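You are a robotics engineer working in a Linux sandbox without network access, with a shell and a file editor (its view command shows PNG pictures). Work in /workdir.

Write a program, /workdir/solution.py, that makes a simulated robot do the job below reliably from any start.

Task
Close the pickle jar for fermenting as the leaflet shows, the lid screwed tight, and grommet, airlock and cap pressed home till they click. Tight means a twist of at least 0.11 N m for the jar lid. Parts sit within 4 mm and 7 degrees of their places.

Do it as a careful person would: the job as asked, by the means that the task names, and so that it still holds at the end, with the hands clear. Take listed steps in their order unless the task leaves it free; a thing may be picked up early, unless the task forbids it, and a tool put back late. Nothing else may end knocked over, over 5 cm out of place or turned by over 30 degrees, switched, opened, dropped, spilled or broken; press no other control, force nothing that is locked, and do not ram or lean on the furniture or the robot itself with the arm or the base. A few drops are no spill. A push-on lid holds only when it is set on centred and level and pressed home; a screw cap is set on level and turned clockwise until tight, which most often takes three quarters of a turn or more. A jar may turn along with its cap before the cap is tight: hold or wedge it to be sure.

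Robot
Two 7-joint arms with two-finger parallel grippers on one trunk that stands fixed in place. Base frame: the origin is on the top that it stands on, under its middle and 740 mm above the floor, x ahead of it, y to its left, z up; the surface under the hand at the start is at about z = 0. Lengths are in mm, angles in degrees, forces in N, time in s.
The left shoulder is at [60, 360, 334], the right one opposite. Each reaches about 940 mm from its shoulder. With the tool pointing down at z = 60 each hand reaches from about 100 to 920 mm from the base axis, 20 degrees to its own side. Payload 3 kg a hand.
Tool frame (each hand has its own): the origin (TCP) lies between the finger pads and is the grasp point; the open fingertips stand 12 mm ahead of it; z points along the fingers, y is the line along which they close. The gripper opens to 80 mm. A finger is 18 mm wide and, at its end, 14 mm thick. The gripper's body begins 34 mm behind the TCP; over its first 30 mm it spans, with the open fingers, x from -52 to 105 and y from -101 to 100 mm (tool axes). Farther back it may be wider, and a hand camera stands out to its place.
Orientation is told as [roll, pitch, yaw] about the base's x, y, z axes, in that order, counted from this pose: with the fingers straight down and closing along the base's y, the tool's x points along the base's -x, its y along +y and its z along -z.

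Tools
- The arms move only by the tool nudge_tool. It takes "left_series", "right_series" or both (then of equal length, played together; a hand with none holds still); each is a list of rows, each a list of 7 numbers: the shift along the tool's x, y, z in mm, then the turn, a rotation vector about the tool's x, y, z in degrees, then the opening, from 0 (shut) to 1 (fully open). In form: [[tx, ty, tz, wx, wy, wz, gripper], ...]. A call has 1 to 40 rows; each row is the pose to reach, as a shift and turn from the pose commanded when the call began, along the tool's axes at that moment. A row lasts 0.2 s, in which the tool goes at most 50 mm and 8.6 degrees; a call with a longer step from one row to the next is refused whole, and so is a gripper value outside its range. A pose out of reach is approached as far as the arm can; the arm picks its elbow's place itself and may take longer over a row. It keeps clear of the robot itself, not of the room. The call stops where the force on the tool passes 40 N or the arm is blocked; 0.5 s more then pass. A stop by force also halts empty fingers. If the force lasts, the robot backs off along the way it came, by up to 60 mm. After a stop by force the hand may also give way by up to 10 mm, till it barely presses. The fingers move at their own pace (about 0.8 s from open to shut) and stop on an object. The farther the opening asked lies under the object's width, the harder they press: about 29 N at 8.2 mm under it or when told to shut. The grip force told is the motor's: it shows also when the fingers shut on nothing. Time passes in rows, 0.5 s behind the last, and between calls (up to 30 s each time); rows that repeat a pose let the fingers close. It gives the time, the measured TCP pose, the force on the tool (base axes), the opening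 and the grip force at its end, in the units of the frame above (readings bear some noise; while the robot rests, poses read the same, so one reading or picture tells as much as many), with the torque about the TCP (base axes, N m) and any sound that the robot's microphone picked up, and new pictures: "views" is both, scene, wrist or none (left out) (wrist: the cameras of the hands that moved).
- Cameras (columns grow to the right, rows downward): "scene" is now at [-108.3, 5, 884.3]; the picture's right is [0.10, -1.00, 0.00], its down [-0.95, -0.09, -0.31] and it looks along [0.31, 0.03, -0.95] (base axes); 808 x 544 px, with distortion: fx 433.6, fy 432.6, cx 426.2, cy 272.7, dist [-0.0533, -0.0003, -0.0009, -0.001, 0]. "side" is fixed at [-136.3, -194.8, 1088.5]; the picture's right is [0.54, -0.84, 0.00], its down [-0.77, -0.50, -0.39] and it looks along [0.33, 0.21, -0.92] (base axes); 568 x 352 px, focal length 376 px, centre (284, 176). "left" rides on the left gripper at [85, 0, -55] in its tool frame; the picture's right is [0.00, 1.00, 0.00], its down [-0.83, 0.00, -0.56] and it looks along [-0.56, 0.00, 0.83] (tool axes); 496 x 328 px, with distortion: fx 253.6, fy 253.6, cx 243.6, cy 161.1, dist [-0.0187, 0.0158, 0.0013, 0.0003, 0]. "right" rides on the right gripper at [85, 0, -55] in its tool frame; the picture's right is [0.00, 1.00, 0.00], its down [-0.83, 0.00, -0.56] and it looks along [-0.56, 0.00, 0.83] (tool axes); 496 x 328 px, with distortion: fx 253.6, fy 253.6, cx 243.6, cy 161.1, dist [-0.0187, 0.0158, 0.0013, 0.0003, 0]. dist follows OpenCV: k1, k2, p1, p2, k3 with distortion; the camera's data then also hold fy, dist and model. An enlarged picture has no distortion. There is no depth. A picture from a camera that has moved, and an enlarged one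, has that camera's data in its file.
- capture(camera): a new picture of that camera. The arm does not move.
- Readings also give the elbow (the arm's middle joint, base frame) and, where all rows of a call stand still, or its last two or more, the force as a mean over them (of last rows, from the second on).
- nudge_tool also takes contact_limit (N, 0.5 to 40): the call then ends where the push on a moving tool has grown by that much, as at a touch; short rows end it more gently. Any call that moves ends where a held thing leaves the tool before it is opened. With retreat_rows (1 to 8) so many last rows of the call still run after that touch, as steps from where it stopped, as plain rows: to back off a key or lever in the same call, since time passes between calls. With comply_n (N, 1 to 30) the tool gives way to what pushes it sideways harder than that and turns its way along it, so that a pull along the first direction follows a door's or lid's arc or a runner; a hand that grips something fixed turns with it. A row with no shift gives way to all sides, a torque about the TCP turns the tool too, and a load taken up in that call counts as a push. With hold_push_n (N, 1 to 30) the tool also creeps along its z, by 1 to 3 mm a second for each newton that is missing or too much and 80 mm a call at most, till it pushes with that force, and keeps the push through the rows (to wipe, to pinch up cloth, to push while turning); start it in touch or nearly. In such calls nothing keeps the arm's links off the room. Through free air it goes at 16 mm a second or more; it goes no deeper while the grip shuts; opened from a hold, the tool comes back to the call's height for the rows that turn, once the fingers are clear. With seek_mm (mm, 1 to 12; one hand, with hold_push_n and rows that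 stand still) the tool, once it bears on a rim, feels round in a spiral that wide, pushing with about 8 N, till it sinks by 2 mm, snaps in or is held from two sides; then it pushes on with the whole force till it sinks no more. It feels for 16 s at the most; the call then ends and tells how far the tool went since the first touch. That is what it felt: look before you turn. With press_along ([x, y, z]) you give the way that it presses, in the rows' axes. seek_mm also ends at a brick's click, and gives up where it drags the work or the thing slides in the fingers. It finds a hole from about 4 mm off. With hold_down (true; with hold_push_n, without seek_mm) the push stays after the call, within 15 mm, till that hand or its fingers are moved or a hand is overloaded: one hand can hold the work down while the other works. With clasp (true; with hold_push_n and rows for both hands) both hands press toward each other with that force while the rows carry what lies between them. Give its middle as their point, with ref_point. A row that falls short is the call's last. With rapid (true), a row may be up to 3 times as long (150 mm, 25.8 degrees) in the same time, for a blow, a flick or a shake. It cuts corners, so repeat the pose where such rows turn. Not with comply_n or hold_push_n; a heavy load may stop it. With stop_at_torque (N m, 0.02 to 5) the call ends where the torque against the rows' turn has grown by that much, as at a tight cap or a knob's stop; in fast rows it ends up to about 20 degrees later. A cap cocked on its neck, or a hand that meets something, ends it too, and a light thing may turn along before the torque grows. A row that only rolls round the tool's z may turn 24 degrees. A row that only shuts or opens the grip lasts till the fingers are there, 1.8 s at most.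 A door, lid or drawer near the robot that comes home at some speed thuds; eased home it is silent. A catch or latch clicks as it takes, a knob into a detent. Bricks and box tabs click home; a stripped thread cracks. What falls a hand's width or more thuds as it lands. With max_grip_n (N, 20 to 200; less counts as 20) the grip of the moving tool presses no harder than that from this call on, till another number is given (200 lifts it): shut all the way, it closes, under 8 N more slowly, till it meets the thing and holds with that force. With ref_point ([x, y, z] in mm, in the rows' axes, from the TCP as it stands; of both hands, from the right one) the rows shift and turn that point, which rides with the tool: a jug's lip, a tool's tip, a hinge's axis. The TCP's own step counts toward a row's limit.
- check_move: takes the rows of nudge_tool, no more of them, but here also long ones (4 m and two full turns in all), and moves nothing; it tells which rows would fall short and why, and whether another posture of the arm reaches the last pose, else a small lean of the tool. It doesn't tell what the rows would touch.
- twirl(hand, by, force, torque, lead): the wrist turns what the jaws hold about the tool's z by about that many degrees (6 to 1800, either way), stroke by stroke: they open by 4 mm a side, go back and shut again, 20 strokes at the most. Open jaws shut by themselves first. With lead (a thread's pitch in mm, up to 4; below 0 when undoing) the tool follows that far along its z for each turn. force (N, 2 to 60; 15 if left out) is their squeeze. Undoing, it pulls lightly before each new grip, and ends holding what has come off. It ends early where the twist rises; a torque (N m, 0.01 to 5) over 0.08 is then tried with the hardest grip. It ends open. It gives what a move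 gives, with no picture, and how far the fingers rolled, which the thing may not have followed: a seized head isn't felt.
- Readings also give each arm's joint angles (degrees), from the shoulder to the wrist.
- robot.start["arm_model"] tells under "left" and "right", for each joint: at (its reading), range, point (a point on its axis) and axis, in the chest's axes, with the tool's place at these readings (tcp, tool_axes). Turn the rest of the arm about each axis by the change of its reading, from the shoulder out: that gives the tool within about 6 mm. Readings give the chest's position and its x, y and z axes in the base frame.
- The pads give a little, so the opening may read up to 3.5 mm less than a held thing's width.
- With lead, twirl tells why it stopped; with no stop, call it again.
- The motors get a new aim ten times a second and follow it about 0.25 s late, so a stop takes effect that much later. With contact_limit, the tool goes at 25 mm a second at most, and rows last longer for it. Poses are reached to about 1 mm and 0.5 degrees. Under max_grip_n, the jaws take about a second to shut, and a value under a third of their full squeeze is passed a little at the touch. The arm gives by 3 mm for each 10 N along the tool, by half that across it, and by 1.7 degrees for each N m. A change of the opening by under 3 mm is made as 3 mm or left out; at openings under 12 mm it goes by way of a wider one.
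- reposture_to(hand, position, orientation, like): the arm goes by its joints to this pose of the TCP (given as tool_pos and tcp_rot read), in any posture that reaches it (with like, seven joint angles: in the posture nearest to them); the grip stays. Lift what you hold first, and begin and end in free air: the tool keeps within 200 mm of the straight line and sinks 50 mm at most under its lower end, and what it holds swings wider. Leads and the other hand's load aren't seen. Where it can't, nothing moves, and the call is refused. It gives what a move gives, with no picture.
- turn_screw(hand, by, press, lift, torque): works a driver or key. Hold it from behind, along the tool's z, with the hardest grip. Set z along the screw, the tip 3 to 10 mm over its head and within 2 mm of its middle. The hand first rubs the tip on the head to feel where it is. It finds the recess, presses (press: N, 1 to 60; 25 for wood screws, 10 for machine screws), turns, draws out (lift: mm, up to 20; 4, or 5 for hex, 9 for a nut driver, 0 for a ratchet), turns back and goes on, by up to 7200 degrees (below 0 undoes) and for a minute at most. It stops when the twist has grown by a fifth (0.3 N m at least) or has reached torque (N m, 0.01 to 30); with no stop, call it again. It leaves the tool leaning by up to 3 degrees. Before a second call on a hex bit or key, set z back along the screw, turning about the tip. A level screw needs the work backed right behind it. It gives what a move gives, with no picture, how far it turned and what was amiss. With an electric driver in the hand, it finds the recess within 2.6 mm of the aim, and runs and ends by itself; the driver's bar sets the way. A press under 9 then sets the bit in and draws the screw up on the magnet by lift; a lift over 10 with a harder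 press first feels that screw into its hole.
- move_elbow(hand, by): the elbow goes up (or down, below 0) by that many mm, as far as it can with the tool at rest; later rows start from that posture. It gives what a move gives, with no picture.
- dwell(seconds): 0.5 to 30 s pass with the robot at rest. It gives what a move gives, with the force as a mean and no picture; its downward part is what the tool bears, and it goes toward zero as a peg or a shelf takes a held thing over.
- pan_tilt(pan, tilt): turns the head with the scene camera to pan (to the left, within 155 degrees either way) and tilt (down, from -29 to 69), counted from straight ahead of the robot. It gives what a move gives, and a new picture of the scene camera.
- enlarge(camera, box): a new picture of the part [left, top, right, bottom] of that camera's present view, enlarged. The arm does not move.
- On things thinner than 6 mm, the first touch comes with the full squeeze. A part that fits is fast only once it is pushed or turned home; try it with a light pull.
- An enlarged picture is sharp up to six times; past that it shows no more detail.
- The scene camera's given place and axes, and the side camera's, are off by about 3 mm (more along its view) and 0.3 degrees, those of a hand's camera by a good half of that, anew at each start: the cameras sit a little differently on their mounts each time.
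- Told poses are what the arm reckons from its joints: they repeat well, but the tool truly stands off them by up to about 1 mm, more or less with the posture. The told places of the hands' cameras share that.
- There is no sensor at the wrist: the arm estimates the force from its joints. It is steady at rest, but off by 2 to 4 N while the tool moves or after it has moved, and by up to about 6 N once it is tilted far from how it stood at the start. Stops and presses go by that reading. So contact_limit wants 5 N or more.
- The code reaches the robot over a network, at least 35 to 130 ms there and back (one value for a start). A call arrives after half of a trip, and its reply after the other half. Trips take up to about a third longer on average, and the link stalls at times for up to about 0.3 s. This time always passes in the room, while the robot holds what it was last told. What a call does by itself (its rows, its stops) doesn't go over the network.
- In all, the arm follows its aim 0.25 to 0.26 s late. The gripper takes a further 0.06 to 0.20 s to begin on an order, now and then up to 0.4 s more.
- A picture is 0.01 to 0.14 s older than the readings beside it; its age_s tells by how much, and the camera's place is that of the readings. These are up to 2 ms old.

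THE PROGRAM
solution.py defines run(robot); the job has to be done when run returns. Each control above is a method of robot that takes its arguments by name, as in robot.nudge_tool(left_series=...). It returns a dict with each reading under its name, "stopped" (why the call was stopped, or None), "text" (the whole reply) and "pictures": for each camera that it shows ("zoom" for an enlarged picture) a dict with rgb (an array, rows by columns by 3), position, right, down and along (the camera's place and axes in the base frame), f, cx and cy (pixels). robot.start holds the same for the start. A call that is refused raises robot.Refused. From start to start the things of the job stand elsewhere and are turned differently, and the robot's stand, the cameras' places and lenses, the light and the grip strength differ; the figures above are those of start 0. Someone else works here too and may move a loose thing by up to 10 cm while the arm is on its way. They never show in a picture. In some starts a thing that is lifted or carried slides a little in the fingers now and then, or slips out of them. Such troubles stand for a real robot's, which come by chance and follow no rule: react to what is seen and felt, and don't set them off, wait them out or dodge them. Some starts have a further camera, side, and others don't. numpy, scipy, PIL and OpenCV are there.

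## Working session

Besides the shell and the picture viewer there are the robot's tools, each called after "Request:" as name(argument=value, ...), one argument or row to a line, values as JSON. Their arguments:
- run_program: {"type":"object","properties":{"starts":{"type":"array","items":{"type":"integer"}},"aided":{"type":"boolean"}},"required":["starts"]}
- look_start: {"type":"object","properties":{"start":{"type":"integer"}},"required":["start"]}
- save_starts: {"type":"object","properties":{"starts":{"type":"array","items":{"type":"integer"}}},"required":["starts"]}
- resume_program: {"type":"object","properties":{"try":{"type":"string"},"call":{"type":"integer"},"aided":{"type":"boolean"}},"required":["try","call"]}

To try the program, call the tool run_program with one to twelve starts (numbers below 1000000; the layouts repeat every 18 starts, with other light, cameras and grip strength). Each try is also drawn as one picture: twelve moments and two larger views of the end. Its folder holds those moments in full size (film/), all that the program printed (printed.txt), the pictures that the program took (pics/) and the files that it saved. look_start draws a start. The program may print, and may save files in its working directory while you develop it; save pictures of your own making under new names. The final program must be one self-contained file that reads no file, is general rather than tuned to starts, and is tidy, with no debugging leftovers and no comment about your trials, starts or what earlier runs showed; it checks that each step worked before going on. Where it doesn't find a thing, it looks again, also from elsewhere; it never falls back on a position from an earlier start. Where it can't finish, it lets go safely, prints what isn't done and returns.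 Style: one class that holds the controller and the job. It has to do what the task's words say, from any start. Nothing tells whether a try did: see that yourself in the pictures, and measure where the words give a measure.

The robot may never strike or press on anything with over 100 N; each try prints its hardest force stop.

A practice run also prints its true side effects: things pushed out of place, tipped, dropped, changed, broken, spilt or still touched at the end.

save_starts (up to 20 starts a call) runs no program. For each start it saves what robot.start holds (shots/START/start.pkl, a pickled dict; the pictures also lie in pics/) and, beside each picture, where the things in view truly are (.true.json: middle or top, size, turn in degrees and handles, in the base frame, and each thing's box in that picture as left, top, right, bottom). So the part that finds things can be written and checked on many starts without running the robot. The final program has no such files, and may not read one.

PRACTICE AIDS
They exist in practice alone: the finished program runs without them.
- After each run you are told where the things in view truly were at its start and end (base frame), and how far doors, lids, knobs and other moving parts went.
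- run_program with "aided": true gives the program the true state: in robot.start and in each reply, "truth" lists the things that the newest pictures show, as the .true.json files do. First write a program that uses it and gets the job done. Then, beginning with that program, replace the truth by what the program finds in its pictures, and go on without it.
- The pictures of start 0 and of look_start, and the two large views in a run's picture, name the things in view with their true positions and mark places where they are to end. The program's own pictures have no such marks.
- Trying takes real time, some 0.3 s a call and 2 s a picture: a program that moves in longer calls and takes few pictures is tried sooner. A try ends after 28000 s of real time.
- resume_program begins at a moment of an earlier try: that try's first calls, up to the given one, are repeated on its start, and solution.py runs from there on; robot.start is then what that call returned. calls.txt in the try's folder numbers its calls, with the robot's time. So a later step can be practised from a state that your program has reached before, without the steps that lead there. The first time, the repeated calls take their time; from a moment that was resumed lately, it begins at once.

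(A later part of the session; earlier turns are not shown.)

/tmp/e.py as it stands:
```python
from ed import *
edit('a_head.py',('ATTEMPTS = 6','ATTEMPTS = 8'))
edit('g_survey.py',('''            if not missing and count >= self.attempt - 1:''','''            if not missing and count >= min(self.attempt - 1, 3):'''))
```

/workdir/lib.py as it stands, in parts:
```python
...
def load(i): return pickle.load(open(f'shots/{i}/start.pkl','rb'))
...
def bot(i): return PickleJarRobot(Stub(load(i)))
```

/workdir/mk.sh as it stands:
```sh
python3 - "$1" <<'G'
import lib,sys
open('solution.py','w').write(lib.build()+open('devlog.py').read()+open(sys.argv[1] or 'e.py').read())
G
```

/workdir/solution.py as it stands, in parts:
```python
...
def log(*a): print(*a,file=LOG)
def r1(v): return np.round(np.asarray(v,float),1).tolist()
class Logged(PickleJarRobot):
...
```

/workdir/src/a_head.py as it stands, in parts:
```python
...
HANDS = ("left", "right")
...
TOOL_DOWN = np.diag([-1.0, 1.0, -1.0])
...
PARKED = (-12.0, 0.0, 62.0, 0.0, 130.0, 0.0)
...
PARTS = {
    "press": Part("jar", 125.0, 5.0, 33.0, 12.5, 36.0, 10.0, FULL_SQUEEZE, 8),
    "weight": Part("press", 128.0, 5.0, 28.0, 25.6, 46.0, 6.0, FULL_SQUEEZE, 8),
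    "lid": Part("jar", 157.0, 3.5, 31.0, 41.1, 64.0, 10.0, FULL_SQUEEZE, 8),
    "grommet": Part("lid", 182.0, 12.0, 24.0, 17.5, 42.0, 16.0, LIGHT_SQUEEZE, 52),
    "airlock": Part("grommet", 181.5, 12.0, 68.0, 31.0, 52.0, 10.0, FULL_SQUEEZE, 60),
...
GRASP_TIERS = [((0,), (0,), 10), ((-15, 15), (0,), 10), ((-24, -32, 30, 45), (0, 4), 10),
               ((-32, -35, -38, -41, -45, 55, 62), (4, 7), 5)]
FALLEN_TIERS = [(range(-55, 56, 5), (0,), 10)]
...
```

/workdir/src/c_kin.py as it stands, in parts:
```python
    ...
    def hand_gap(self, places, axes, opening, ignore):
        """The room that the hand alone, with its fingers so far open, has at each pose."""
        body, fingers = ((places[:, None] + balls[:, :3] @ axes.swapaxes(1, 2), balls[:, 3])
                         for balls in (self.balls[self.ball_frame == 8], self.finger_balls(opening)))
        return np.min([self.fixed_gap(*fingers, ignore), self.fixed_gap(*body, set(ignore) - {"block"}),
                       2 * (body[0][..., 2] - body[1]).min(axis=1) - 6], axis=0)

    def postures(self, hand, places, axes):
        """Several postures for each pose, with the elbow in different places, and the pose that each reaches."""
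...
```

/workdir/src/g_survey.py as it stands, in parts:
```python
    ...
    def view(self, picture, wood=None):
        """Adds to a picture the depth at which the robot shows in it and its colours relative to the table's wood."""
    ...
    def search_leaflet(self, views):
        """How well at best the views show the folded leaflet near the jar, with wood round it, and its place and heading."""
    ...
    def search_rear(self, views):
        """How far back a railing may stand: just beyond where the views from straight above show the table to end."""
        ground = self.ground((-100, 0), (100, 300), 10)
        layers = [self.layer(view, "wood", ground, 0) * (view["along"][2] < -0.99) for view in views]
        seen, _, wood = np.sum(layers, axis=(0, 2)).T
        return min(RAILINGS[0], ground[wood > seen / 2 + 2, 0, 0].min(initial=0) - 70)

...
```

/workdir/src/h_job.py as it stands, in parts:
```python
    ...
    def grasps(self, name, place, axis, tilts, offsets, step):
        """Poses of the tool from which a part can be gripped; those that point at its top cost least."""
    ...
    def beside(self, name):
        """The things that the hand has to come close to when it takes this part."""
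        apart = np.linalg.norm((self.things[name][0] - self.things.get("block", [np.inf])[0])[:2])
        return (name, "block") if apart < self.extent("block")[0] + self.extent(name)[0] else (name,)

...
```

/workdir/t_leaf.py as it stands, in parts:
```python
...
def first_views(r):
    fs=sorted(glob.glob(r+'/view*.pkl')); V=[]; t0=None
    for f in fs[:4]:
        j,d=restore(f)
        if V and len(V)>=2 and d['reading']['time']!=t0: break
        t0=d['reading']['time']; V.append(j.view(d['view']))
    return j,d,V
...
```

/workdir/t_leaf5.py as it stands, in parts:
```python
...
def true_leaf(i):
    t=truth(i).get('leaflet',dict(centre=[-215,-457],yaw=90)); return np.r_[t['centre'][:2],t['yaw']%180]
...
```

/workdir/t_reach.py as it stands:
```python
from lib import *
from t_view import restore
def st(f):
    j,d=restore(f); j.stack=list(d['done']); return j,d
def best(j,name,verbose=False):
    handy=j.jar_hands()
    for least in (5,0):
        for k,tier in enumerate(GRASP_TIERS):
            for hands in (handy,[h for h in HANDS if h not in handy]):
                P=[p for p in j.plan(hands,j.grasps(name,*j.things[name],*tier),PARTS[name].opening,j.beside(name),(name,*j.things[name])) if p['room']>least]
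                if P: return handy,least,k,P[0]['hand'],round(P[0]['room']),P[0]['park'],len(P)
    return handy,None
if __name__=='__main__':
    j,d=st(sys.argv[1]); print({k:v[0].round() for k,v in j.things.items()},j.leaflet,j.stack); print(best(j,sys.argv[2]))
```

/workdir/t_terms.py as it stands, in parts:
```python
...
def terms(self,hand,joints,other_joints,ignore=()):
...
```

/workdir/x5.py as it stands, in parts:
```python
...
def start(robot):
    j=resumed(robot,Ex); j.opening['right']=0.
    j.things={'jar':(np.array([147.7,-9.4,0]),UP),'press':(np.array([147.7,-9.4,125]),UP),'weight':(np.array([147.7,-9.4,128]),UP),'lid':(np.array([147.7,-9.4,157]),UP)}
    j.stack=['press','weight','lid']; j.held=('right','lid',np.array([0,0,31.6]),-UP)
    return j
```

```bash
cd /workdir && cat > t_leaf9.py <<'E'
from t_leaf5 import *
import os
seen=set(); A=[]
for o in sorted(pickle.load(open('leaf5.pkl','rb')),key=lambda o:(o[0],o[1][::-1])):
    r=o[1]; i=int(r.split('start')[1])
    if not os.path.exists(f'shots/{i}') or i in seen: continue
    seen.add(i)
    j,d,V=first_views(r); j.things={}; j.stack=[]; t=true_leaf(i%18)
    b=bot(i); S=[b.view(b.robot.start['pictures'][c]) for c in('scene','side')]
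    s,L=j.search_leaflet(V+[s for s in S if s])
    A.append((o[0],i,round(float(s),2),round(np.linalg.norm(np.array(L[:2])-t[:2])),round(abs((L[2]-t[2]+90)%180-90)),int(j.search_rear(V))))
print([a for a in A if a[2]<0.6 or a[3]>20 or a[4]>6]); print(len(A),np.median([a[2] for a in A])); print([(a[0],a[5]) for a in A if a[0] in(5,8)])
E
time python3 t_leaf9.py; cat e3.py e4.py e.py
```

```text
[(4, 94, 0.5, 18, 2, -160), (5, 23, 0.36, 738, 30, -190), (5, 95, 0.38, 290, 70, -190), (5, 59, 0.43, 606, 26, -190), (6, 96, 0.55, 55, 15, -160), (6, 78, 0.57, 15, 3, -160), (9, 9, 0.49, 10, 0, -160), (11, 83, 0.48, 4, 0, -160), (11, 29, 0.82, 23, 8, -160)]
54 0.845
[(5, -190), (5, -190), (5, -190), (5, -190), (5, -200), (5, -190), (8, -160), (8, -160), (8, -170)]
_pick=Logged.pick_up; DROPPED=[]
def pick_and_drop(j,name):
    _pick(j,name)
    if name not in TUMBLERS or name in DROPPED: return
    DROPPED.append(name); rng=np.random.default_rng([int(abs(x)*7) for x in j.things['jar'][0]]+[len(DROPPED)]); hand=j.held[0]; w=j.reading[hand+'_width']
    if name in FOOT_HEIGHTS and rng.random()<.6:
        j.move(hand,*j.way_back[hand][1]); j.way_back[hand]=j.way_back[hand][:1]
        row=j.row(hand,*j.way_back[hand][0]); row=row/np.linalg.norm(row[:3])*38
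        j.call('nudge_tool',**{hand+'_series':[[*map(float,row*k),(w+(10 if name=='grommet' else 4))/80] for k in (.5,1.5,2.5,3.5)]})
    else:
        spots=j.free_spots(name)
        for lean,h in ([(150,190),(130,150)] if name!='airlock' and rng.random()<.7 else [])+[(85,70),(55,45),(0,100)]:
            if any(j.carry_to(s+h*UP,20,lean=lean) for s in spots[:3]): break
        j.grip(hand,w+12)
    j.opening[hand]=w+12; j.call('dwell',seconds=3); j.grip(hand,79); log('   DROPPED',name); j.check_held()
Logged.pick_up=pick_and_drop
def run(robot):
    j=Logged(robot); t0=time.time()
    try: j.run()
    except Exception: log(traceback.format_exc()); print(traceback.format_exc()[-300:])
    print('real',round(time.time()-t0),'attempts',j.tries,[h[:7] for h in j.heard])
DROP=0.0
class Ex(Logged):
    on=False; last=None; out=[]; dropped=[]; seen=[]; inserting=False
    def see(s,tag,h):
        T={t['name'].split()[-1]:t for t in s.robot.capture(camera=h).get('truth',[])}
        now='%d,%d'%tuple(np.subtract(T['press']['centre'],T['jar']['centre'])[:2]) if 'press' in T and 'jar' in T else '?'
        log('   SEE',tag,*[(k,T[k]['centre'],T[k]['yaw']) for k in('jar','press','lid') if k in T])
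        s.out.append(tag+('' if now==s.last else '['+now+']')); s.last=now
    def play(s,hand,rows,**o):
        r=Logged.play(s,hand,rows,**o)
        tag=('T!' if r else 'T') if 'hold_push_n' in o else ('o' if s.opening[hand] else 's' if o['max_grip_n']==20 else 'q') if 'max_grip_n' in o else None
        if tag and s.on: s.see(tag,hand)
        return r
    def screw_lid(s,h):
        s.on=True; s.see('',h)
        try: return Logged.screw_lid(s,h)
        finally: s.on=False
    def insert(s,name):
        s.inserting=True
        try: return Logged.insert(s,name)
        finally: s.inserting=False
    def lower(s,*a,**k):
        hand,name=s.held[:2]
        if s.inserting and name not in s.seen:
            s.seen.append(name)
            if np.random.default_rng([int(abs(x)*70) for x in s.things['jar'][0]]+[len(s.seen)]).random()<DROP:
                s.dropped.append(name); log('   DROPPED',name)
                s.grip(hand,s.reading[hand+'_width']+(10 if name=='grommet' else 4)); s.call('dwell',seconds=1); s.grip(hand,79); s.check_held()
        return Logged.lower(s,*a,**k)
def run(robot):
    j=Ex(robot); t0=time.time()
    try: j.run()
    except Exception: log(traceback.format_exc()); print(traceback.format_exc()[-300:])
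    print('real',round(time.time()-t0),'dropped',j.dropped,'attempts',j.tries,len(j.heard),''.join(j.out))
def run(robot):
    j=Logged(robot); t0=time.time()
    try: j.run()
    except Exception: log(traceback.format_exc()); print(traceback.format_exc()[-300:])
    print('real',round(time.time()-t0),'attempts',j.tries,"|".join(j.heard))
real	1m49.668s
user	1m36.137s
sys	0m0.685s
```

```bash
cd /workdir && python3 - <<'E'
s=open('e3.py').read()
s=s.replace("hand=j.held[0]; w=j.reading[hand+'_width']\n","hand=j.held[0]; w=j.reading[hand+'_width']\n    if rng.random()>(0.6 if name=='bell' else 0.15): return\n    REALLY.append(name)\n")
s=s.replace("DROPPED=[]","DROPPED=[]; REALLY=[]")
s=s.replace("def run(robot):","""Logged.fixed_cameras=lambda s:['scene']
_sl=Logged.search_leaflet
def sl(s,v):
    o=_sl(s,v); t=s.T.get('leaflet',{}); log('   LEAF',len(v),'%.2f'%o[0],r1(o[1]),t.get('centre'),t.get('yaw')); return o
Logged.search_leaflet=sl
def run(robot):""")
s=s.replace("'attempts',j.tries,[h[:7] for h in j.heard]","'dropped',REALLY,'attempts',j.tries,len(j.heard)")
open('e5.py','w').write(s)
E
sh mk.sh e5.py && python3 -c "import ast;ast.parse(open('solution.py').read())"
```

```text
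(no output)
```

Request:
run_program(
  starts=[113,131,114,117,119,103,110,116,112,115,118,104],
  aided=true,
)

```text
start 113: the program ran to its end; ended at 104 s after 32 calls; force stops 0; side effects: none; picture: runs/050_start113/film.png
truly, at the start (base frame, mm): pickle jar middle [114.0, -169.0, 85.0], turned 63.0 degrees; pickle press middle [-45.0, -179.0, 20.0], turned 100.0 degrees; stoneware weight middle [235.0, -16.0, 15.0], turned 90.0 degrees; airlock bell middle [176.0, -425.0, 22.0], turned 96.0 degrees; jar lid middle [286.0, -315.0, 17.0], turned 96.0 degrees; rubber grommet middle [121.0, 104.0, 29.0], turned 118.0 degrees; airlock middle [91.0, 158.0, 49.0], turned 118.0 degrees; dust cap middle [213.0, 127.0, 7.0], turned 85.0 degrees
truly, at the end (base frame, mm): pickle jar middle [114.0, -169.0, 85.0], turned 63.0 degrees; pickle press middle [-45.0, -179.0, 20.0], turned 100.0 degrees; stoneware weight middle [235.0, -16.0, 15.0], turned 90.0 degrees; airlock bell middle [176.0, -425.0, 22.0], turned 96.0 degrees; jar lid middle [286.0, -315.0, 17.0], turned 96.0 degrees; rubber grommet middle [121.0, 104.0, 29.0], turned 118.0 degrees; airlock middle [91.0, 158.0, 49.0], turned 118.0 degrees; dust cap middle [213.0, 127.0, 7.0], turned 85.0 degrees
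Stopped, because this was not found: press. Not done: press, weight, lid, grommet, airlock, bell, cap
real 396 dropped [] attempts [] 0

start 131: the program ran to its end; ended at 103 s after 34 calls; force stops 0; side effects: none; picture: runs/050_start131/film.png
truly, at the start (base frame, mm): pickle jar middle [114.0, -169.0, 85.0], turned 63.0 degrees; pickle press middle [-45.0, -179.0, 20.0], turned 100.0 degrees; stoneware weight middle [235.0, -16.0, 15.0], turned 90.0 degrees; airlock bell middle [176.0, -425.0, 22.0], turned 96.0 degrees; jar lid middle [286.0, -315.0, 17.0], turned 96.0 degrees; rubber grommet middle [121.0, 104.0, 29.0], turned 118.0 degrees; airlock middle [91.0, 158.0, 49.0], turned 118.0 degrees; dust cap middle [213.0, 127.0, 7.0], turned 85.0 degrees
truly, at the end (base frame, mm): pickle jar middle [114.0, -169.0, 85.0], turned 63.0 degrees; stoneware weight middle [235.0, -16.0, 15.0], turned 90.0 degrees; airlock bell middle [176.0, -425.0, 22.0], turned 96.0 degrees; jar lid middle [286.0, -315.0, 17.0], turned 96.0 degrees; rubber grommet middle [121.0, 104.0, 29.0], turned 118.0 degrees; airlock middle [91.0, 158.0, 49.0], turned 118.0 degrees; dust cap middle [213.0, 127.0, 7.0], turned 85.0 degrees
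Stopped, because this was not found: press. Not done: press, weight, lid, grommet, airlock, bell, cap
real 425 dropped [] attempts [] 0

start 114: the program ran to its end; ended at 1010 s after 544 calls; force stops 0; side effects: none; picture: runs/050_start114/film.png
truly, at the start (base frame, mm): pickle jar middle [196.0, 41.0, 85.0], turned -111.0 degrees; pickle press middle [138.0, 211.0, 20.0], turned -122.0 degrees; stoneware weight middle [68.0, -139.0, 15.0], turned -80.0 degrees; airlock bell middle [292.0, 226.0, 22.0], turned -107.0 degrees; jar lid middle [8.0, 204.0, 17.0], turned -87.0 degrees; rubber grommet middle [217.0, -109.0, 29.0], turned -76.0 degrees; airlock middle [232.0, -169.0, 49.0], turned -76.0 degrees; dust cap middle [101.0, -222.0, 7.0], turned -89.0 degrees; leaflet middle [491.0, 339.0, 133.0], turned -99.0 degrees
truly, at the end (base frame, mm): pickle jar middle [195.0, 41.0, 85.0], turned -109.0 degrees; pickle press middle [195.0, 41.0, 145.0], turned -163.0 degrees; stoneware weight middle [195.0, 41.0, 142.0], turned -62.0 degrees; airlock bell middle [195.0, 42.0, 239.0], turned -16.0 degrees; jar lid middle [195.0, 41.0, 174.0], turned 146.0 degrees; rubber grommet middle [195.0, 40.0, 192.0], turned 98.0 degrees; airlock middle [195.0, 40.0, 222.0], turned -60.0 degrees; dust cap middle [195.0, 40.0, 260.0], turned 16.0 degrees; parts block middle [225.0, -140.0, 14.0], turned -76.0 degrees
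The jar is closed: press, weight, lid, grommet, airlock, bell, cap are in their places.
real 3249 dropped ['grommet', 'cap'] attempts ['grommet', 'cap'] 5

start 117: the program ran to its end; ended at 903 s after 490 calls; force stops 1, the hardest at 40 N; side effects: none; picture: runs/050_start117/film.png
truly, at the start (base frame, mm): pickle jar middle [195.0, 5.0, 85.0], turned -62.0 degrees; pickle press middle [190.0, 131.0, 20.0], turned -73.0 degrees; stoneware weight middle [53.0, -207.0, 15.0], turned -92.0 degrees; airlock bell middle [197.0, 256.0, 22.0], turned -99.0 degrees; jar lid middle [65.0, 193.0, 17.0], turned -108.0 degrees; rubber grommet middle [320.0, -77.0, 29.0], turned -64.0 degrees; airlock middle [347.0, -133.0, 49.0], turned -64.0 degrees; dust cap middle [182.0, -356.0, 7.0], turned -115.0 degrees; leaflet middle [458.0, 284.0, 133.0], turned -76.0 degrees; parts block middle [334.0, -106.0, 14.0], turned -64.0 degrees
truly, at the end (base frame, mm): pickle jar middle [194.0, 5.0, 85.0], turned -60.0 degrees; pickle press middle [194.0, 5.0, 145.0], turned 168.0 degrees; stoneware weight middle [194.0, 5.0, 142.0], turned -126.0 degrees; airlock bell middle [195.0, 2.0, 239.0], turned 155.0 degrees; jar lid middle [194.0, 5.0, 174.0], turned 71.0 degrees; rubber grommet middle [194.0, 4.0, 192.0], turned -28.0 degrees; airlock middle [194.0, 4.0, 222.0], turned -23.0 degrees; dust cap middle [194.0, 4.0, 260.0], turned -85.0 degrees; parts block middle [334.0, -106.0, 14.0], turned -64.0 degrees
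The jar is closed: press, weight, lid, grommet, airlock, bell, cap are in their places.
real 3089 dropped ['bell', 'cap'] attempts ['bell', 'cap'] 5

start 119: the program ran to its end; ended at 987 s after 547 calls; force stops 0; side effects: none; picture: runs/050_start119/film.png
truly, at the start (base frame, mm): pickle jar middle [139.0, 13.0, 85.0], turned -110.0 degrees; pickle press middle [263.0, 139.0, 20.0], turned -118.0 degrees; stoneware weight middle [192.0, -204.0, 15.0], turned -88.0 degrees; airlock bell middle [286.0, 302.0, 22.0], turned -109.0 degrees; jar lid middle [98.0, 205.0, 17.0], turned -85.0 degrees; rubber grommet middle [331.0, -79.0, 29.0], turned -77.0 degrees; airlock middle [345.0, -139.0, 49.0], turned -77.0 degrees; dust cap middle [115.0, -172.0, 7.0], turned -106.0 degrees; leaflet middle [521.0, 239.0, 133.0], turned -92.0 degrees; parts block middle [338.0, -110.0, 14.0], turned -77.0 degrees
truly, at the end (base frame, mm): pickle jar middle [138.0, 12.0, 85.0], turned -108.0 degrees; pickle press middle [138.0, 14.0, 145.0], turned -76.0 degrees; stoneware weight middle [138.0, 13.0, 142.0], turned -85.0 degrees; airlock bell middle [139.0, 14.0, 239.0], turned -53.0 degrees; jar lid middle [138.0, 12.0, 174.0], turned 72.0 degrees; rubber grommet middle [138.0, 12.0, 192.0], turned -34.0 degrees; airlock middle [138.0, 12.0, 222.0], turned -37.0 degrees; dust cap middle [138.0, 12.0, 260.0], turned -116.0 degrees
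The jar is closed: press, weight, lid, grommet, airlock, bell, cap are in their places.
real 3209 dropped ['bell'] attempts ['bell'] 4

start 103: the program ran to its end; ended at 1764 s after 872 calls; force stops 0; side effects: none; picture: runs/050_start103/film.png
truly, at the start (base frame, mm): pickle jar middle [193.0, 16.0, 85.0], turned -104.0 degrees; pickle press middle [282.0, 162.0, 20.0], turned -89.0 degrees; stoneware weight middle [129.0, -160.0, 15.0], turned -74.0 degrees; airlock bell middle [254.0, 242.0, 22.0], turned -85.0 degrees; jar lid middle [77.0, 210.0, 17.0], turned -124.0 degrees; rubber grommet middle [274.0, -169.0, 29.0], turned -121.0 degrees; airlock middle [243.0, -223.0, 49.0], turned -121.0 degrees; dust cap middle [230.0, -331.0, 7.0], turned -94.0 degrees; leaflet middle [487.0, 284.0, 133.0], turned -89.0 degrees; parts block middle [258.0, -197.0, 14.0], turned -121.0 degrees
truly, at the end (base frame, mm): pickle jar middle [193.0, 14.0, 85.0], turned -105.0 degrees; pickle press middle [193.0, 16.0, 145.0], turned -79.0 degrees; stoneware weight middle [194.0, 15.0, 142.0], turned -46.0 degrees; airlock bell middle [254.0, 242.0, 22.0], turned -85.0 degrees; jar lid middle [193.0, 14.0, 174.0], turned 119.0 degrees; rubber grommet middle [193.0, 14.0, 192.0], turned 96.0 degrees; airlock middle [618.0, 77.0, 16.0], turned -46.0 degrees; dust cap middle [230.0, -331.0, 7.0], turned -94.0 degrees; leaflet middle [483.0, 283.0, 133.0], turned -90.0 degrees
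Stopped, because the airlock was not found again. Not done: airlock, bell, cap
real 4893 dropped [] attempts ['airlock', 'airlock', 'airlock', 'airlock', 'airlock', 'airlock', 'airlock'] 2

start 110: the program ran to its end; ended at 1468 s after 665 calls; force stops 0; side effects: none; picture: runs/050_start110/film.png
truly, at the start (base frame, mm): pickle jar middle [173.0, 55.0, 85.0], turned -116.0 degrees; pickle press middle [230.0, 177.0, 20.0], turned -90.0 degrees; stoneware weight middle [138.0, -184.0, 15.0], turned -95.0 degrees; airlock bell middle [166.0, 321.0, 22.0], turned -81.0 degrees; jar lid middle [24.0, 122.0, 17.0], turned -64.0 degrees; rubber grommet middle [342.0, -94.0, 29.0], turned -62.0 degrees; airlock middle [371.0, -149.0, 49.0], turned -62.0 degrees; dust cap middle [-5.0, -168.0, 7.0], turned -54.0 degrees; leaflet middle [432.0, 312.0, 133.0], turned -100.0 degrees
truly, at the end (base frame, mm): pickle jar middle [173.0, 54.0, 85.0], turned -113.0 degrees; pickle press middle [174.0, 54.0, 145.0], turned -92.0 degrees; stoneware weight middle [174.0, 54.0, 142.0], turned -102.0 degrees; airlock bell middle [291.0, -130.0, 11.0], turned -100.0 degrees; jar lid middle [173.0, 54.0, 174.0], turned 33.0 degrees; rubber grommet middle [173.0, 54.0, 192.0], turned -27.0 degrees; airlock middle [173.0, 54.0, 222.0], turned -21.0 degrees; dust cap middle [-5.0, -168.0, 7.0], turned -54.0 degrees; parts block middle [357.0, -122.0, 14.0], turned -62.0 degrees
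Stopped, because no hand can reach the bell. Not done: bell, cap
real 4095 dropped [] attempts ['bell', 'bell', 'bell', 'bell', 'bell', 'bell', 'bell'] 3

start 116: the program ran to its end; ended at 1088 s after 580 calls; force stops 0; side effects: none; picture: runs/050_start116/film.png
truly, at the start (base frame, mm): pickle jar middle [404.0, 225.0, 85.0], turned 100.0 degrees; pickle press middle [382.0, 39.0, 20.0], turned 88.0 degrees; stoneware weight middle [401.0, 432.0, 15.0], turned 60.0 degrees; airlock bell middle [452.0, -109.0, 22.0], turned 61.0 degrees; jar lid middle [515.0, 97.0, 17.0], turned 85.0 degrees; rubber grommet middle [264.0, 328.0, 29.0], turned 111.0 degrees; airlock middle [242.0, 386.0, 49.0], turned 111.0 degrees; dust cap middle [342.0, 568.0, 7.0], turned 58.0 degrees; parts block middle [252.0, 358.0, 14.0], turned 111.0 degrees; leaflet middle [158.0, -10.0, 133.0], turned 91.0 degrees
truly, at the end (base frame, mm): pickle jar middle [403.0, 227.0, 85.0], turned 100.0 degrees; pickle press middle [403.0, 227.0, 145.0], turned 65.0 degrees; stoneware weight middle [403.0, 228.0, 142.0], turned 30.0 degrees; airlock bell middle [403.0, 226.0, 239.0], turned 36.0 degrees; jar lid middle [403.0, 227.0, 174.0], turned -134.0 degrees; rubber grommet middle [403.0, 226.0, 192.0], turned 45.0 degrees; airlock middle [403.0, 226.0, 222.0], turned 92.0 degrees; dust cap middle [403.0, 226.0, 260.0], turned 167.0 degrees; parts block middle [252.0, 358.0, 14.0], turned 111.0 degrees
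The jar is closed: press, weight, lid, grommet, airlock, bell, cap are in their places.
real 3411 dropped ['bell', 'cap'] attempts ['bell', 'cap', 'cap'] 3

start 112: the program ran to its end; ended at 1718 s after 841 calls; force stops 0; side effects: none; picture: runs/050_start112/film.png
truly, at the start (base frame, mm): pickle jar middle [190.0, -10.0, 85.0], turned -107.0 degrees; pickle press middle [307.0, 155.0, 20.0], turned -114.0 degrees; stoneware weight middle [140.0, -182.0, 15.0], turned -111.0 degrees; airlock bell middle [44.0, 239.0, 22.0], turned -106.0 degrees; jar lid middle [75.0, 144.0, 17.0], turned -110.0 degrees; rubber grommet middle [268.0, -192.0, 29.0], turned -94.0 degrees; airlock middle [263.0, -254.0, 49.0], turned -94.0 degrees; dust cap middle [152.0, -273.0, 7.0], turned -68.0 degrees; leaflet middle [514.0, 272.0, 133.0], turned -90.0 degrees; parts block middle [265.0, -224.0, 14.0], turned -94.0 degrees
truly, at the end (base frame, mm): pickle jar middle [190.0, -10.0, 85.0], turned -103.0 degrees; pickle press middle [190.0, -8.0, 145.0], turned -99.0 degrees; stoneware weight middle [190.0, -9.0, 142.0], turned -99.0 degrees; airlock bell middle [189.0, -9.0, 239.0], turned -97.0 degrees; jar lid middle [190.0, -10.0, 174.0], turned 17.0 degrees; rubber grommet middle [190.0, -10.0, 192.0], turned 118.0 degrees; airlock middle [190.0, -10.0, 222.0], turned -84.0 degrees; dust cap middle [166.0, -338.0, 7.0], turned -69.0 degrees; parts block middle [265.0, -224.0, 14.0], turned -94.0 degrees
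Stopped, because no hand can reach the cap. Not done: cap
real 4946 dropped ['grommet'] attempts ['lid', 'lid', 'grommet', 'cap', 'cap', 'cap', 'cap', 'cap', 'cap', 'cap'] 4

start 115: the program ran to its end; ended at 740 s after 456 calls; force stops 0; side effects: none; picture: runs/050_start115/film.png
truly, at the start (base frame, mm): pickle jar middle [229.0, 28.0, 85.0], turned -102.0 degrees; pickle press middle [224.0, 167.0, 20.0], turned -89.0 degrees; stoneware weight middle [145.0, -97.0, 15.0], turned -79.0 degrees; airlock bell middle [138.0, 247.0, 22.0], turned -92.0 degrees; jar lid middle [53.0, 183.0, 17.0], turned -107.0 degrees; rubber grommet middle [282.0, -114.0, 29.0], turned -106.0 degrees; airlock middle [265.0, -174.0, 49.0], turned -106.0 degrees; dust cap middle [-10.0, -231.0, 7.0], turned -59.0 degrees; leaflet middle [422.0, 408.0, 133.0], turned -96.0 degrees
truly, at the end (base frame, mm): pickle jar middle [229.0, 28.0, 85.0], turned -100.0 degrees; pickle press middle [229.0, 28.0, 145.0], turned -33.0 degrees; stoneware weight middle [229.0, 28.0, 142.0], turned -92.0 degrees; airlock bell middle [230.0, 28.0, 239.0], turned -77.0 degrees; jar lid middle [229.0, 28.0, 174.0], turned 135.0 degrees; rubber grommet middle [229.0, 28.0, 192.0], turned -107.0 degrees; airlock middle [229.0, 28.0, 222.0], turned -101.0 degrees; dust cap middle [229.0, 28.0, 260.0], turned -52.0 degrees; parts block middle [273.0, -145.0, 14.0], turned -106.0 degrees
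The jar is closed: press, weight, lid, grommet, airlock, bell, cap are in their places.
real 2495 dropped ['bell'] attempts ['bell'] 6

start 118: the program ran to its end; ended at 1525 s after 768 calls; force stops 0; side effects: none; picture: runs/050_start118/film.png
truly, at the start (base frame, mm): pickle jar middle [148.0, -10.0, 85.0], turned -89.0 degrees; pickle press middle [227.0, 234.0, 20.0], turned -82.0 degrees; stoneware weight middle [86.0, -176.0, 15.0], turned -125.0 degrees; airlock bell middle [213.0, 316.0, 22.0], turned -130.0 degrees; jar lid middle [57.0, 216.0, 17.0], turned -89.0 degrees; rubber grommet middle [339.0, -97.0, 29.0], turned -102.0 degrees; airlock middle [326.0, -158.0, 49.0], turned -102.0 degrees; dust cap middle [223.0, -166.0, 7.0], turned -90.0 degrees; leaflet middle [468.0, 224.0, 133.0], turned -105.0 degrees; parts block middle [333.0, -129.0, 14.0], turned -102.0 degrees
truly, at the end (base frame, mm): pickle jar middle [147.0, -9.0, 85.0], turned -87.0 degrees; pickle press middle [148.0, -8.0, 145.0], turned -91.0 degrees; stoneware weight middle [148.0, -8.0, 142.0], turned 134.0 degrees; airlock bell middle [148.0, -7.0, 239.0], turned -58.0 degrees; jar lid middle [147.0, -9.0, 174.0], turned -87.0 degrees; rubber grommet middle [147.0, -9.0, 192.0], turned 95.0 degrees; airlock middle [147.0, -9.0, 222.0], turned -111.0 degrees; dust cap middle [147.0, -9.0, 260.0], turned -94.0 degrees; parts block middle [333.0, -129.0, 14.0], turned -102.0 degrees
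The jar is closed: press, weight, lid, grommet, airlock, bell, cap are in their places.
real 4712 dropped ['bell'] attempts ['weight', 'bell', 'bell'] 4

start 104: the program ran to its end; ended at 1998 s after 946 calls; force stops 0; side effects: none; picture: runs/050_start104/film.png
truly, at the start (base frame, mm): pickle jar middle [162.0, 33.0, 85.0], turned -85.0 degrees; pickle press middle [163.0, 199.0, 20.0], turned -97.0 degrees; stoneware weight middle [42.0, -109.0, 15.0], turned -121.0 degrees; airlock bell middle [237.0, 248.0, 22.0], turned -126.0 degrees; jar lid middle [12.0, 223.0, 17.0], turned -87.0 degrees; rubber grommet middle [204.0, -136.0, 29.0], turned -81.0 degrees; airlock middle [214.0, -198.0, 49.0], turned -81.0 degrees; dust cap middle [95.0, -209.0, 7.0], turned -107.0 degrees; leaflet middle [399.0, 167.0, 133.0], turned -97.0 degrees
truly, at the end (base frame, mm): pickle jar middle [161.0, 34.0, 85.0], turned -83.0 degrees; pickle press middle [161.0, 35.0, 145.0], turned -85.0 degrees; stoneware weight middle [161.0, 35.0, 142.0], turned -138.0 degrees; airlock bell middle [160.0, 31.0, 239.0], turned 126.0 degrees; jar lid middle [161.0, 34.0, 174.0], turned 13.0 degrees; rubber grommet middle [161.0, 34.0, 192.0], turned 26.0 degrees; airlock middle [161.0, 34.0, 222.0], turned -80.0 degrees; dust cap middle [161.0, 34.0, 260.0], turned -132.0 degrees; leaflet middle [399.0, 167.0, 133.0], turned -97.0 degrees; parts block middle [209.0, -168.0, 14.0], turned -81.0 degrees
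The jar is closed: press, weight, lid, grommet, airlock, bell, cap are in their places.
real 5696 dropped ['bell'] attempts ['bell', 'bell', 'bell', 'bell', 'bell', 'bell'] 4
```

```bash
cd /workdir; grep -h "LEAF" runs/050_start113/log.txt runs/050_start131/log.txt; grep "search press" runs/050_start113/log.txt; for s in 114 117 119 103 110 116 112 115 118 104; do echo -n "$s: "; grep LEAF runs/050_start$s/log.txt | cut -c8-70 | tr '\n' ';'; echo; done; for s in 103 110; do echo "--- $s"; grep -n "==\|!!\|LOCATE\|heard\|DROPPED\|left the tool\|SIL" runs/050_start$s/log.txt | awk '/mount (airlock|bell)/{f=1} f' | cut -c1-200 | head -32; done
```

```text
   LEAF 4 0.37 [-42.0, -234.0, 24.0] None None
   LEAF 6 0.38 [-42.0, -234.0, 24.0] None None
   LEAF 8 0.44 [-42.0, -234.0, 24.0] None None
   LEAF 10 0.43 [-42.0, -234.0, 28.0] None None
   LEAF 12 0.48 [-78.0, -254.0, 28.0] None None
   LEAF 14 0.50 [-78.0, -254.0, 28.0] None None
   LEAF 4 0.25 [444.0, -268.0, 104.0] None None
   LEAF 6 0.34 [-42.0, -234.0, 28.0] None None
   LEAF 8 0.37 [-56.0, -248.0, 24.0] None None
   LEAF 10 0.43 [-48.0, -238.0, 28.0] None None
   LEAF 12 0.46 [-78.0, -258.0, 28.0] None None
   LEAF 14 0.48 [-78.0, -258.0, 28.0] None None
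   search press 3 [148.0, -156.0, 0.0] 0.08 err [193.0, 23.0, 0.0] tilt 0
   search press 5 [144.0, -152.0, 0.0] 0.09 err [189.0, 27.0, 0.0] tilt 0
   search press 7 [144.0, -156.0, 0.0] 0.12 err [189.0, 23.0, 0.0] tilt 0
   search press 9 [144.0, -156.0, 0.0] 0.12 err [189.0, 23.0, 0.0] tilt 0
   search press 11 [404.0, -440.0, 0.0] 0.04 err [449.0, -261.0, 0.0] tilt 0
   search press 13 [-40.0, 552.0, 0.0] 0.04 err [5.0, 731.0, 0.0] tilt 0
114:  4 0.27 [-114.0, 72.0, 124.0] [491.0, 339.0, 133.0] -99.0; 6 0.39 [496.0, 322.0, 84.0] [491.0, 339.0, 133.0] -99.0; 8 0.46 [496.0, 332.0, 80.0] [491.0, 339.0, 133.0] -99.0; 10 0.43 [490.0, 322.0, 80.0] [491.0, 339.0, 133.0] -99.0; 12 0.49 [496.0, 336.0, 80.0] [491.0, 339.0, 133.0] -99.0; 14 0.57 [496.0, 336.0, 80.0] [491.0, 339.0, 133.0] -99.0;
117:  4 0.75 [450.0, 282.0, 104.0] [458.0, 284.0, 133.0] -76.0;
119:  4 0.67 [516.0, 176.0, 88.0] [521.0, 239.0, 133.0] -92.0;
103:  4 0.97 [482.0, 218.0, 88.0] [487.0, 284.0, 133.0] -89.0;
110:  4 0.59 [452.0, 298.0, 88.0] [432.0, 312.0, 133.0] -100.0; 6 0.77 [436.0, 308.0, 80.0] [432.0, 312.0, 133.0] -100.0;
116:  4 1.15 [162.0, -12.0, 92.0] [158.0, -10.0, 133.0] 91.0;
112:  4 0.73 [510.0, 268.0, 92.0] [514.0, 272.0, 133.0] -90.0;
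115:  4 0.85 [416.0, 402.0, 84.0] [422.0, 408.0, 133.0] -96.0;
118:  4 0.89 [458.0, 180.0, 76.0] [468.0, 224.0, 133.0] -105.0;
104:  4 0.86 [396.0, 174.0, 84.0] [399.0, 167.0, 133.0] -97.0;
--- 103
247:== mount airlock
248:== pick_up airlock
263:== insert airlock
264: 468.8 nudge l [239.5, -222.4, 146.4] [-0.1, 0.2, -130.2] F [0.6, -0.2, -1.8] Mz -0.01 w 3.3 0.0 [48, 27, 26, 114, -17, 43, -46]  [': the held thing left the tool; the commanded pose is now the me
265:!! insert RuntimeError('the left hand does not get where it should (stopped in row 2 (left hand): the held thing left the tool; the commanded pose is now the measured one)')
266:!! mount RuntimeError('the left hand does not get where it should (stopped in row 2 (left hand): the held thing left the tool; the commanded pose is now the measured one)')
267:== recover airlock
270:== survey
302:   SIL079 airlock 4 views [295.0, -257.5, 24.0] [297.5, -258.0, 23.8] tilt 105 q 0.92
303:   LOCATE airlock True [280.0, -247.5, 24.0] tilt 105 err [0.6, 0.3, 0.5] tilt 105
304:== mount airlock
305:== pick_up airlock
320:== insert airlock
337: 600.0 repos r [445.7, -69.9, 371.5] [0.4, 13.0, 38.3] F [-1.7, -0.6, -0.5] Mz 0.14 w 0.0 28.2 [82, -7, -43, 116, -4, 82, 2]  ['heard: thud', ': the held thing left the tool; the commanded pose is
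338:!! insert RuntimeError('the right arm was stopped on its way: stopped (right hand): the held thing left the tool; the commanded pose is now the measured one')
339:!! mount RuntimeError('the right arm was stopped on its way: stopped (right hand): the held thing left the tool; the commanded pose is now the measured one')
340:== recover airlock
343:== survey
370:   SIL092 airlock 2 views [22.5, -275.0, 62.0] [22.5, -275.0, 62.0] tilt 73 q 0.00
371:   LOCATE airlock False [-27.5, -285.0, 12.0] [618.0, 77.0, 16.0] 90
397:   LOCATE airlock False [557.5, -672.5, 12.0] [618.0, 77.0, 16.0] 90
423:   SIL099 airlock 4 views [592.5, 37.5, 16.0] [609.9, 65.8, 20.2] tilt 104 q 0.34
424:   LOCATE airlock False [560.0, -12.5, 66.0] [618.0, 77.0, 16.0] 90
425:!! recover RuntimeError('the airlock was not found again')
426:== recover airlock
428:== survey
470:   SIL111 airlock 4 views [595.0, 37.5, 16.0] [608.9, 65.1, 23.0] tilt 121 q 0.30
471:   LOCATE airlock False [557.5, -12.5, 66.0] [618.0, 77.0, 16.0] 90
487:   SIL114 airlock 2 views [30.0, -272.5, 74.0] [30.0, -272.5, 74.0] tilt 73 q 0.00
488:   LOCATE airlock False [-20.0, -272.5, 24.0] [618.0, 77.0, 16.0] 90
513:   SIL119 airlock 4 views [607.5, 75.0, 16.0] [609.3, 70.2, 19.6] tilt 97 q 0.32
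514:   LOCATE airlock False [590.0, 25.0, 66.0] [618.0, 77.0, 16.0] 90
--- 110
284:== mount airlock
285:== pick_up airlock
299:== insert airlock
324: 586.2 nudge r [172.8, 54.0, 249.0] [-0.1, 0.2, 120.0] F [-3.1, 0.7, 29.0] Mz 0.03 w 31.7 48.5   ['heard: snap']
334:== inspect right airlock
336:== mount bell
337:== pick_up bell
351:== set_down
356: 650.6 nudge r [227.0, -120.2, 330.6] [0.2, -36.5, -180.0] F [-2.3, 1.7, 1.2] Mz 0.14 w 4.3 0.0 [-10, -39, 43, 144, 36, 104, -166]  ['heard: thud', ': the held thing left the tool; the commanded p
357:!! set_down RuntimeError('the right hand does not get where it should (stopped in row 4 (right hand): the held thing left the tool; the commanded pose is now the measured one)')
358:!! mount RuntimeError('the right hand does not get where it should (stopped in row 4 (right hand): the held thing left the tool; the commanded pose is now the measured one)')
359:== recover bell
362:== survey
394:   SIL098 bell 4 views [295.0, -132.5, 12.0] [290.1, -130.2, 12.0] tilt 86 q 0.84
397:   LOCATE bell True [277.5, -127.5, 12.0] tilt 86 err [-1.4, -0.1, 1.6] tilt 90
398:== mount bell
399:== pick_up bell
400:!! pick_up RuntimeError('no hand can reach the bell')
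401:!! mount RuntimeError('no hand can reach the bell')
402:== recover bell
404:== survey
439:   SIL108 bell 4 views [295.0, -132.5, 12.0] [289.6, -130.1, 11.4] tilt 93 q 0.88
442:   LOCATE bell True [277.5, -127.5, 12.0] tilt 87 err [-1.9, -0.0, 1.3] tilt 90
443:== mount bell
444:== pick_up bell
445:!! pick_up RuntimeError('no hand can reach the bell')
446:!! mount RuntimeError('no hand can reach the bell')
447:== recover bell
449:== survey
490:   SIL120 bell 4 views [295.0, -132.5, 12.0] [289.9, -129.9, 11.8] tilt 92 q 0.82
493:   LOCATE bell True [275.0, -127.5, 12.0] tilt 88 err [-1.6, 0.2, 1.1] tilt 90
494:== mount bell
```

```bash
cd /workdir && grep -n "==\|!!\|LOCATE\|heard\|search cap 1" runs/050_start112/log.txt | awk '/mount cap/{f=1} f' | cut -c1-160 | head -14; for s in 104 118 116; do echo "--- $s"; grep -n "!! mount\|!! recover\|LOCATE\|DROPPED\|passed its limit\|SLANT" runs/050_start$s/log.txt | cut -c1-150 | head -34; done; grep -n -B3 "passed its limit" runs/050_start117/log.txt | cut -c1-200; grep "!! mount" runs/050_start112/log.txt | head -4 | cut -c1-200
```

```text
579:== mount cap
580:== pick_up cap
594:   search cap 1 [169.5, -326.0, 0.0] 0.39 err [3.5, 12.0, -0.5] tilt 0
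595:!! pick_up RuntimeError('the cap does not stand where it was seen')
596:!! mount RuntimeError('the cap does not stand where it was seen')
597:== recover cap
599:== survey
606:== mount cap
607:== pick_up cap
608:!! pick_up RuntimeError('no hand can reach the cap')
609:!! mount RuntimeError('no hand can reach the cap')
610:== recover cap
611:== survey
643:   LOCATE cap True [165.0, -337.5, 12.0] tilt 0 err [-0.7, 0.1, -0.5] tilt 0
--- 104
78:   SLANT 14 lean 0
156:   SLANT 45 lean 0
363:   DROPPED bell
364:!! mount RuntimeError('the bell is not in the right hand')
402:   LOCATE bell False [427.5, -247.5, 66.0] [446.0, -236.0, 11.0] 90
432:   LOCATE bell False [435.0, -217.5, 36.0] [446.0, -236.0, 11.0] 90
437:!! recover RuntimeError('the bell was not found again')
479:   LOCATE bell False [450.0, -250.0, 12.0] [446.0, -236.0, 11.0] 90
509:   LOCATE bell False [442.5, -215.0, 12.0] [446.0, -236.0, 11.0] 90
514:!! recover RuntimeError('the bell was not found again')
562:   LOCATE bell False [450.0, -250.0, 12.0] [446.0, -236.0, 11.0] 90
592:   LOCATE bell False [442.5, -217.5, 12.0] [446.0, -236.0, 11.0] 90
597:!! recover RuntimeError('the bell was not found again')
647:   LOCATE bell False [447.5, -250.0, 12.0] [446.0, -236.0, 11.0] 90
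677:   LOCATE bell False [442.5, -217.5, 12.0] [446.0, -236.0, 11.0] 90
682:!! recover RuntimeError('the bell was not found again')
732:   LOCATE bell False [447.5, -250.0, 12.0] [446.0, -236.0, 11.0] 90
762:   LOCATE bell False [442.5, -217.5, 12.0] [446.0, -236.0, 11.0] 90
767:!! recover RuntimeError('the bell was not found again')
817:   LOCATE bell True [450.0, -250.0, 12.0] tilt 91 err [-0.3, -0.1, 0.6] tilt 90
842:   SLANT 35 lean 0
871:   LOCATE bell True [440.5, -200.6, 22.0] tilt 0 err [-1.1, 0.5, -0.5] tilt 0
932:   SLANT 16 lean 0
935:   SLANT 16 lean 0
939:   SLANT 16 lean 0
--- 118
89:   SLANT 25 lean 0
110:!! mount RuntimeError('the right hand does not get where it should (stopped in row 5 (right hand): the held thing left the tool; the commanded pos
188:   SLANT 31 lean 0
395:   DROPPED bell
396:!! mount RuntimeError('the bell is not in the right hand')
436:   LOCATE bell False [252.5, 132.5, 12.0] [250.0, 116.0, 11.0] 90
466:   LOCATE bell True [247.5, 100.0, 24.0] tilt 90 err [-0.7, -1.1, 0.3] tilt 90
488:   SLANT 68 lean 90
520:   LOCATE bell True [319.1, -348.5, 14.2] tilt 91 err [-1.0, 0.7, 0.7] tilt 90
565:   SLANT 29 lean 0
595:   LOCATE bell True [239.9, 219.9, 22.0] tilt 0 err [-0.1, 0.5, -0.5] tilt 0
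616:!! mount RuntimeError('the right hand does not get where it should (stopped in row 1 (right hand): the held thing left the tool; the commanded pos
657:   LOCATE bell True [240.0, 222.5, 36.0] tilt 0 err [-0.8, 0.1, -0.5] tilt 0
719:   SLANT 9 lean 0
722:   SLANT 9 lean 0
726:   SLANT 9 lean 0
--- 116
189:   SLANT 15 lean 0
192:   SLANT 15 lean 0
196:   SLANT 15 lean 0
260:   SLANT 45 lean 0
263:   SLANT 45 lean 0
267:   SLANT 45 lean 0
303:   DROPPED bell
304:!! mount RuntimeError('the bell is not in the left hand')
341:   LOCATE bell True [452.5, -5.0, 36.0] tilt 0 err [-0.5, 0.2, -0.5] tilt 0
402:   DROPPED cap
403:!! mount RuntimeError('the cap is not in the left hand')
440:   LOCATE cap True [420.0, -40.0, 12.0] tilt 180 err [-0.6, 0.4, 0.0] tilt 180
462:   SLANT 132 lean 100
492:   LOCATE cap False [418.5, -6.0, 19.4] [418.0, -4.0, 19.0] 91
493:!! mount RuntimeError('the cap has not stayed where it was put down')
531:   LOCATE cap True [422.5, -5.0, 24.0] tilt 92 err [-0.1, 0.8, 0.4] tilt 91
554:   SLANT 43 lean 0
557:   SLANT 43 lean 0
561:   SLANT 43 lean 0
424-   REFUSED reposture_to it found no way there; nothing moved
425- 800.2 repos l [226.3, 188.9, 400.3] [179.8, 65.3, 119.9] F [0.5, -0.8, 1.3] Mz 0.21 w 37.1 16.7   
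426-   plan ('left', 'park', 110.0, 'room', 1, [27.4, 12.9, 26.6, 127.1, -8.9, 156.5, -0.1])
427: 802.8 nudge l [226.9, 188.4, 226.1] [-178.3, 65.0, 121.8] F [0.2, 0.3, 3.3] Mz 0.21 w 37.1 17.0 [30, 37, 21, 124, -9, 138, 10]  [': the force on the tool passed its limit at 40 N (the readings ar
428:!! mount RuntimeError('the left hand does not get where it should (stopped in row 8 (left hand): the force on the tool passed its limit at 40 N (the readings are from after the stop); the commande
!! mount RuntimeError("the right hand does not get where it should (stopped in row 2 (right hand): the force on the tool changed by as much as was asked; the commanded pose now lies on the row's line,
!! mount RuntimeError('the grommet is not in the left hand')
!! mount RuntimeError('the cap does not stand where it was seen')
!! mount RuntimeError('no hand can reach the cap')
```

```bash
cd /workdir && cat > t_why.py <<'E'
from t_terms import *
import glob
def last(r):
    j,d=st(sorted(glob.glob(r+'/view*.pkl'))[-1]); return j,d
def why(j,name,tiers):
  for k,tier in enumerate(tiers):
    opts=j.grasps(name,*j.things[name],*tier)
    places,axes=np.array([o[0] for o in opts]),np.array([o[1] for o in opts])
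    sp=j.hand_gap(places,axes,PARTS[name].opening,j.beside(name)); ok=np.flatnonzero(sp>0)
    b=sp.argmax(); print(k,len(opts),'hand ok',len(ok),'best',sp[b].round(1),Rotation.from_matrix(axes[b]@TOOL_DOWN).as_euler('xyz',degrees=True).round())
    for h in HANDS if len(ok) else ():
        q,ix=j.postures(h,places[ok],axes[ok])
        if not len(q): print('  ',h,'no postures'); continue
        T=terms(j,h,q,np.array([-110,*PARKED]),j.beside(name)); m=np.min(list(T.values()),axis=0)
        for b in np.argsort(-m)[:1]:
            print('  ',h,len(q),q[b].round(),Rotation.from_matrix(axes[ok][ix[b]]@TOOL_DOWN).as_euler('xyz',degrees=True).round(),{n:round(v[b]) for n,v in T.items() if v[b]<15})
if __name__=='__main__':
  j,d=last('runs/050_start112'); print(j.things['cap']); why(j,'cap',GRASP_TIERS)
  j,d=last('runs/050_start110'); print(j.things['bell'],j.things['block']); why(j,'bell',FALLEN_TIERS)
E
python3 t_why.py
```

```text
(array([ 165.38953588, -337.7745769 ,    0.        ]), array([0., 0., 1.]))
0 36 hand ok 0 best -54.2 [   0.    0. -170.]
1 72 hand ok 0 best -26.0 [   0.  -15. -180.]
2 288 hand ok 0 best -14.0 [   0.  -32. -180.]
3 1008 hand ok 0 best -12.2 [   0.  -35. -170.]
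(array([ 267.92135864, -126.2784186 ,   11.17065796]), array([ 0.9838634 , -0.16989765,  0.0561034 ])) (array([ 356.49, -122.4 ,    0.  ]), array([0., 0., 1.]))
0 46 hand ok 0 best -7.0 [  0. -35. -10.]
```

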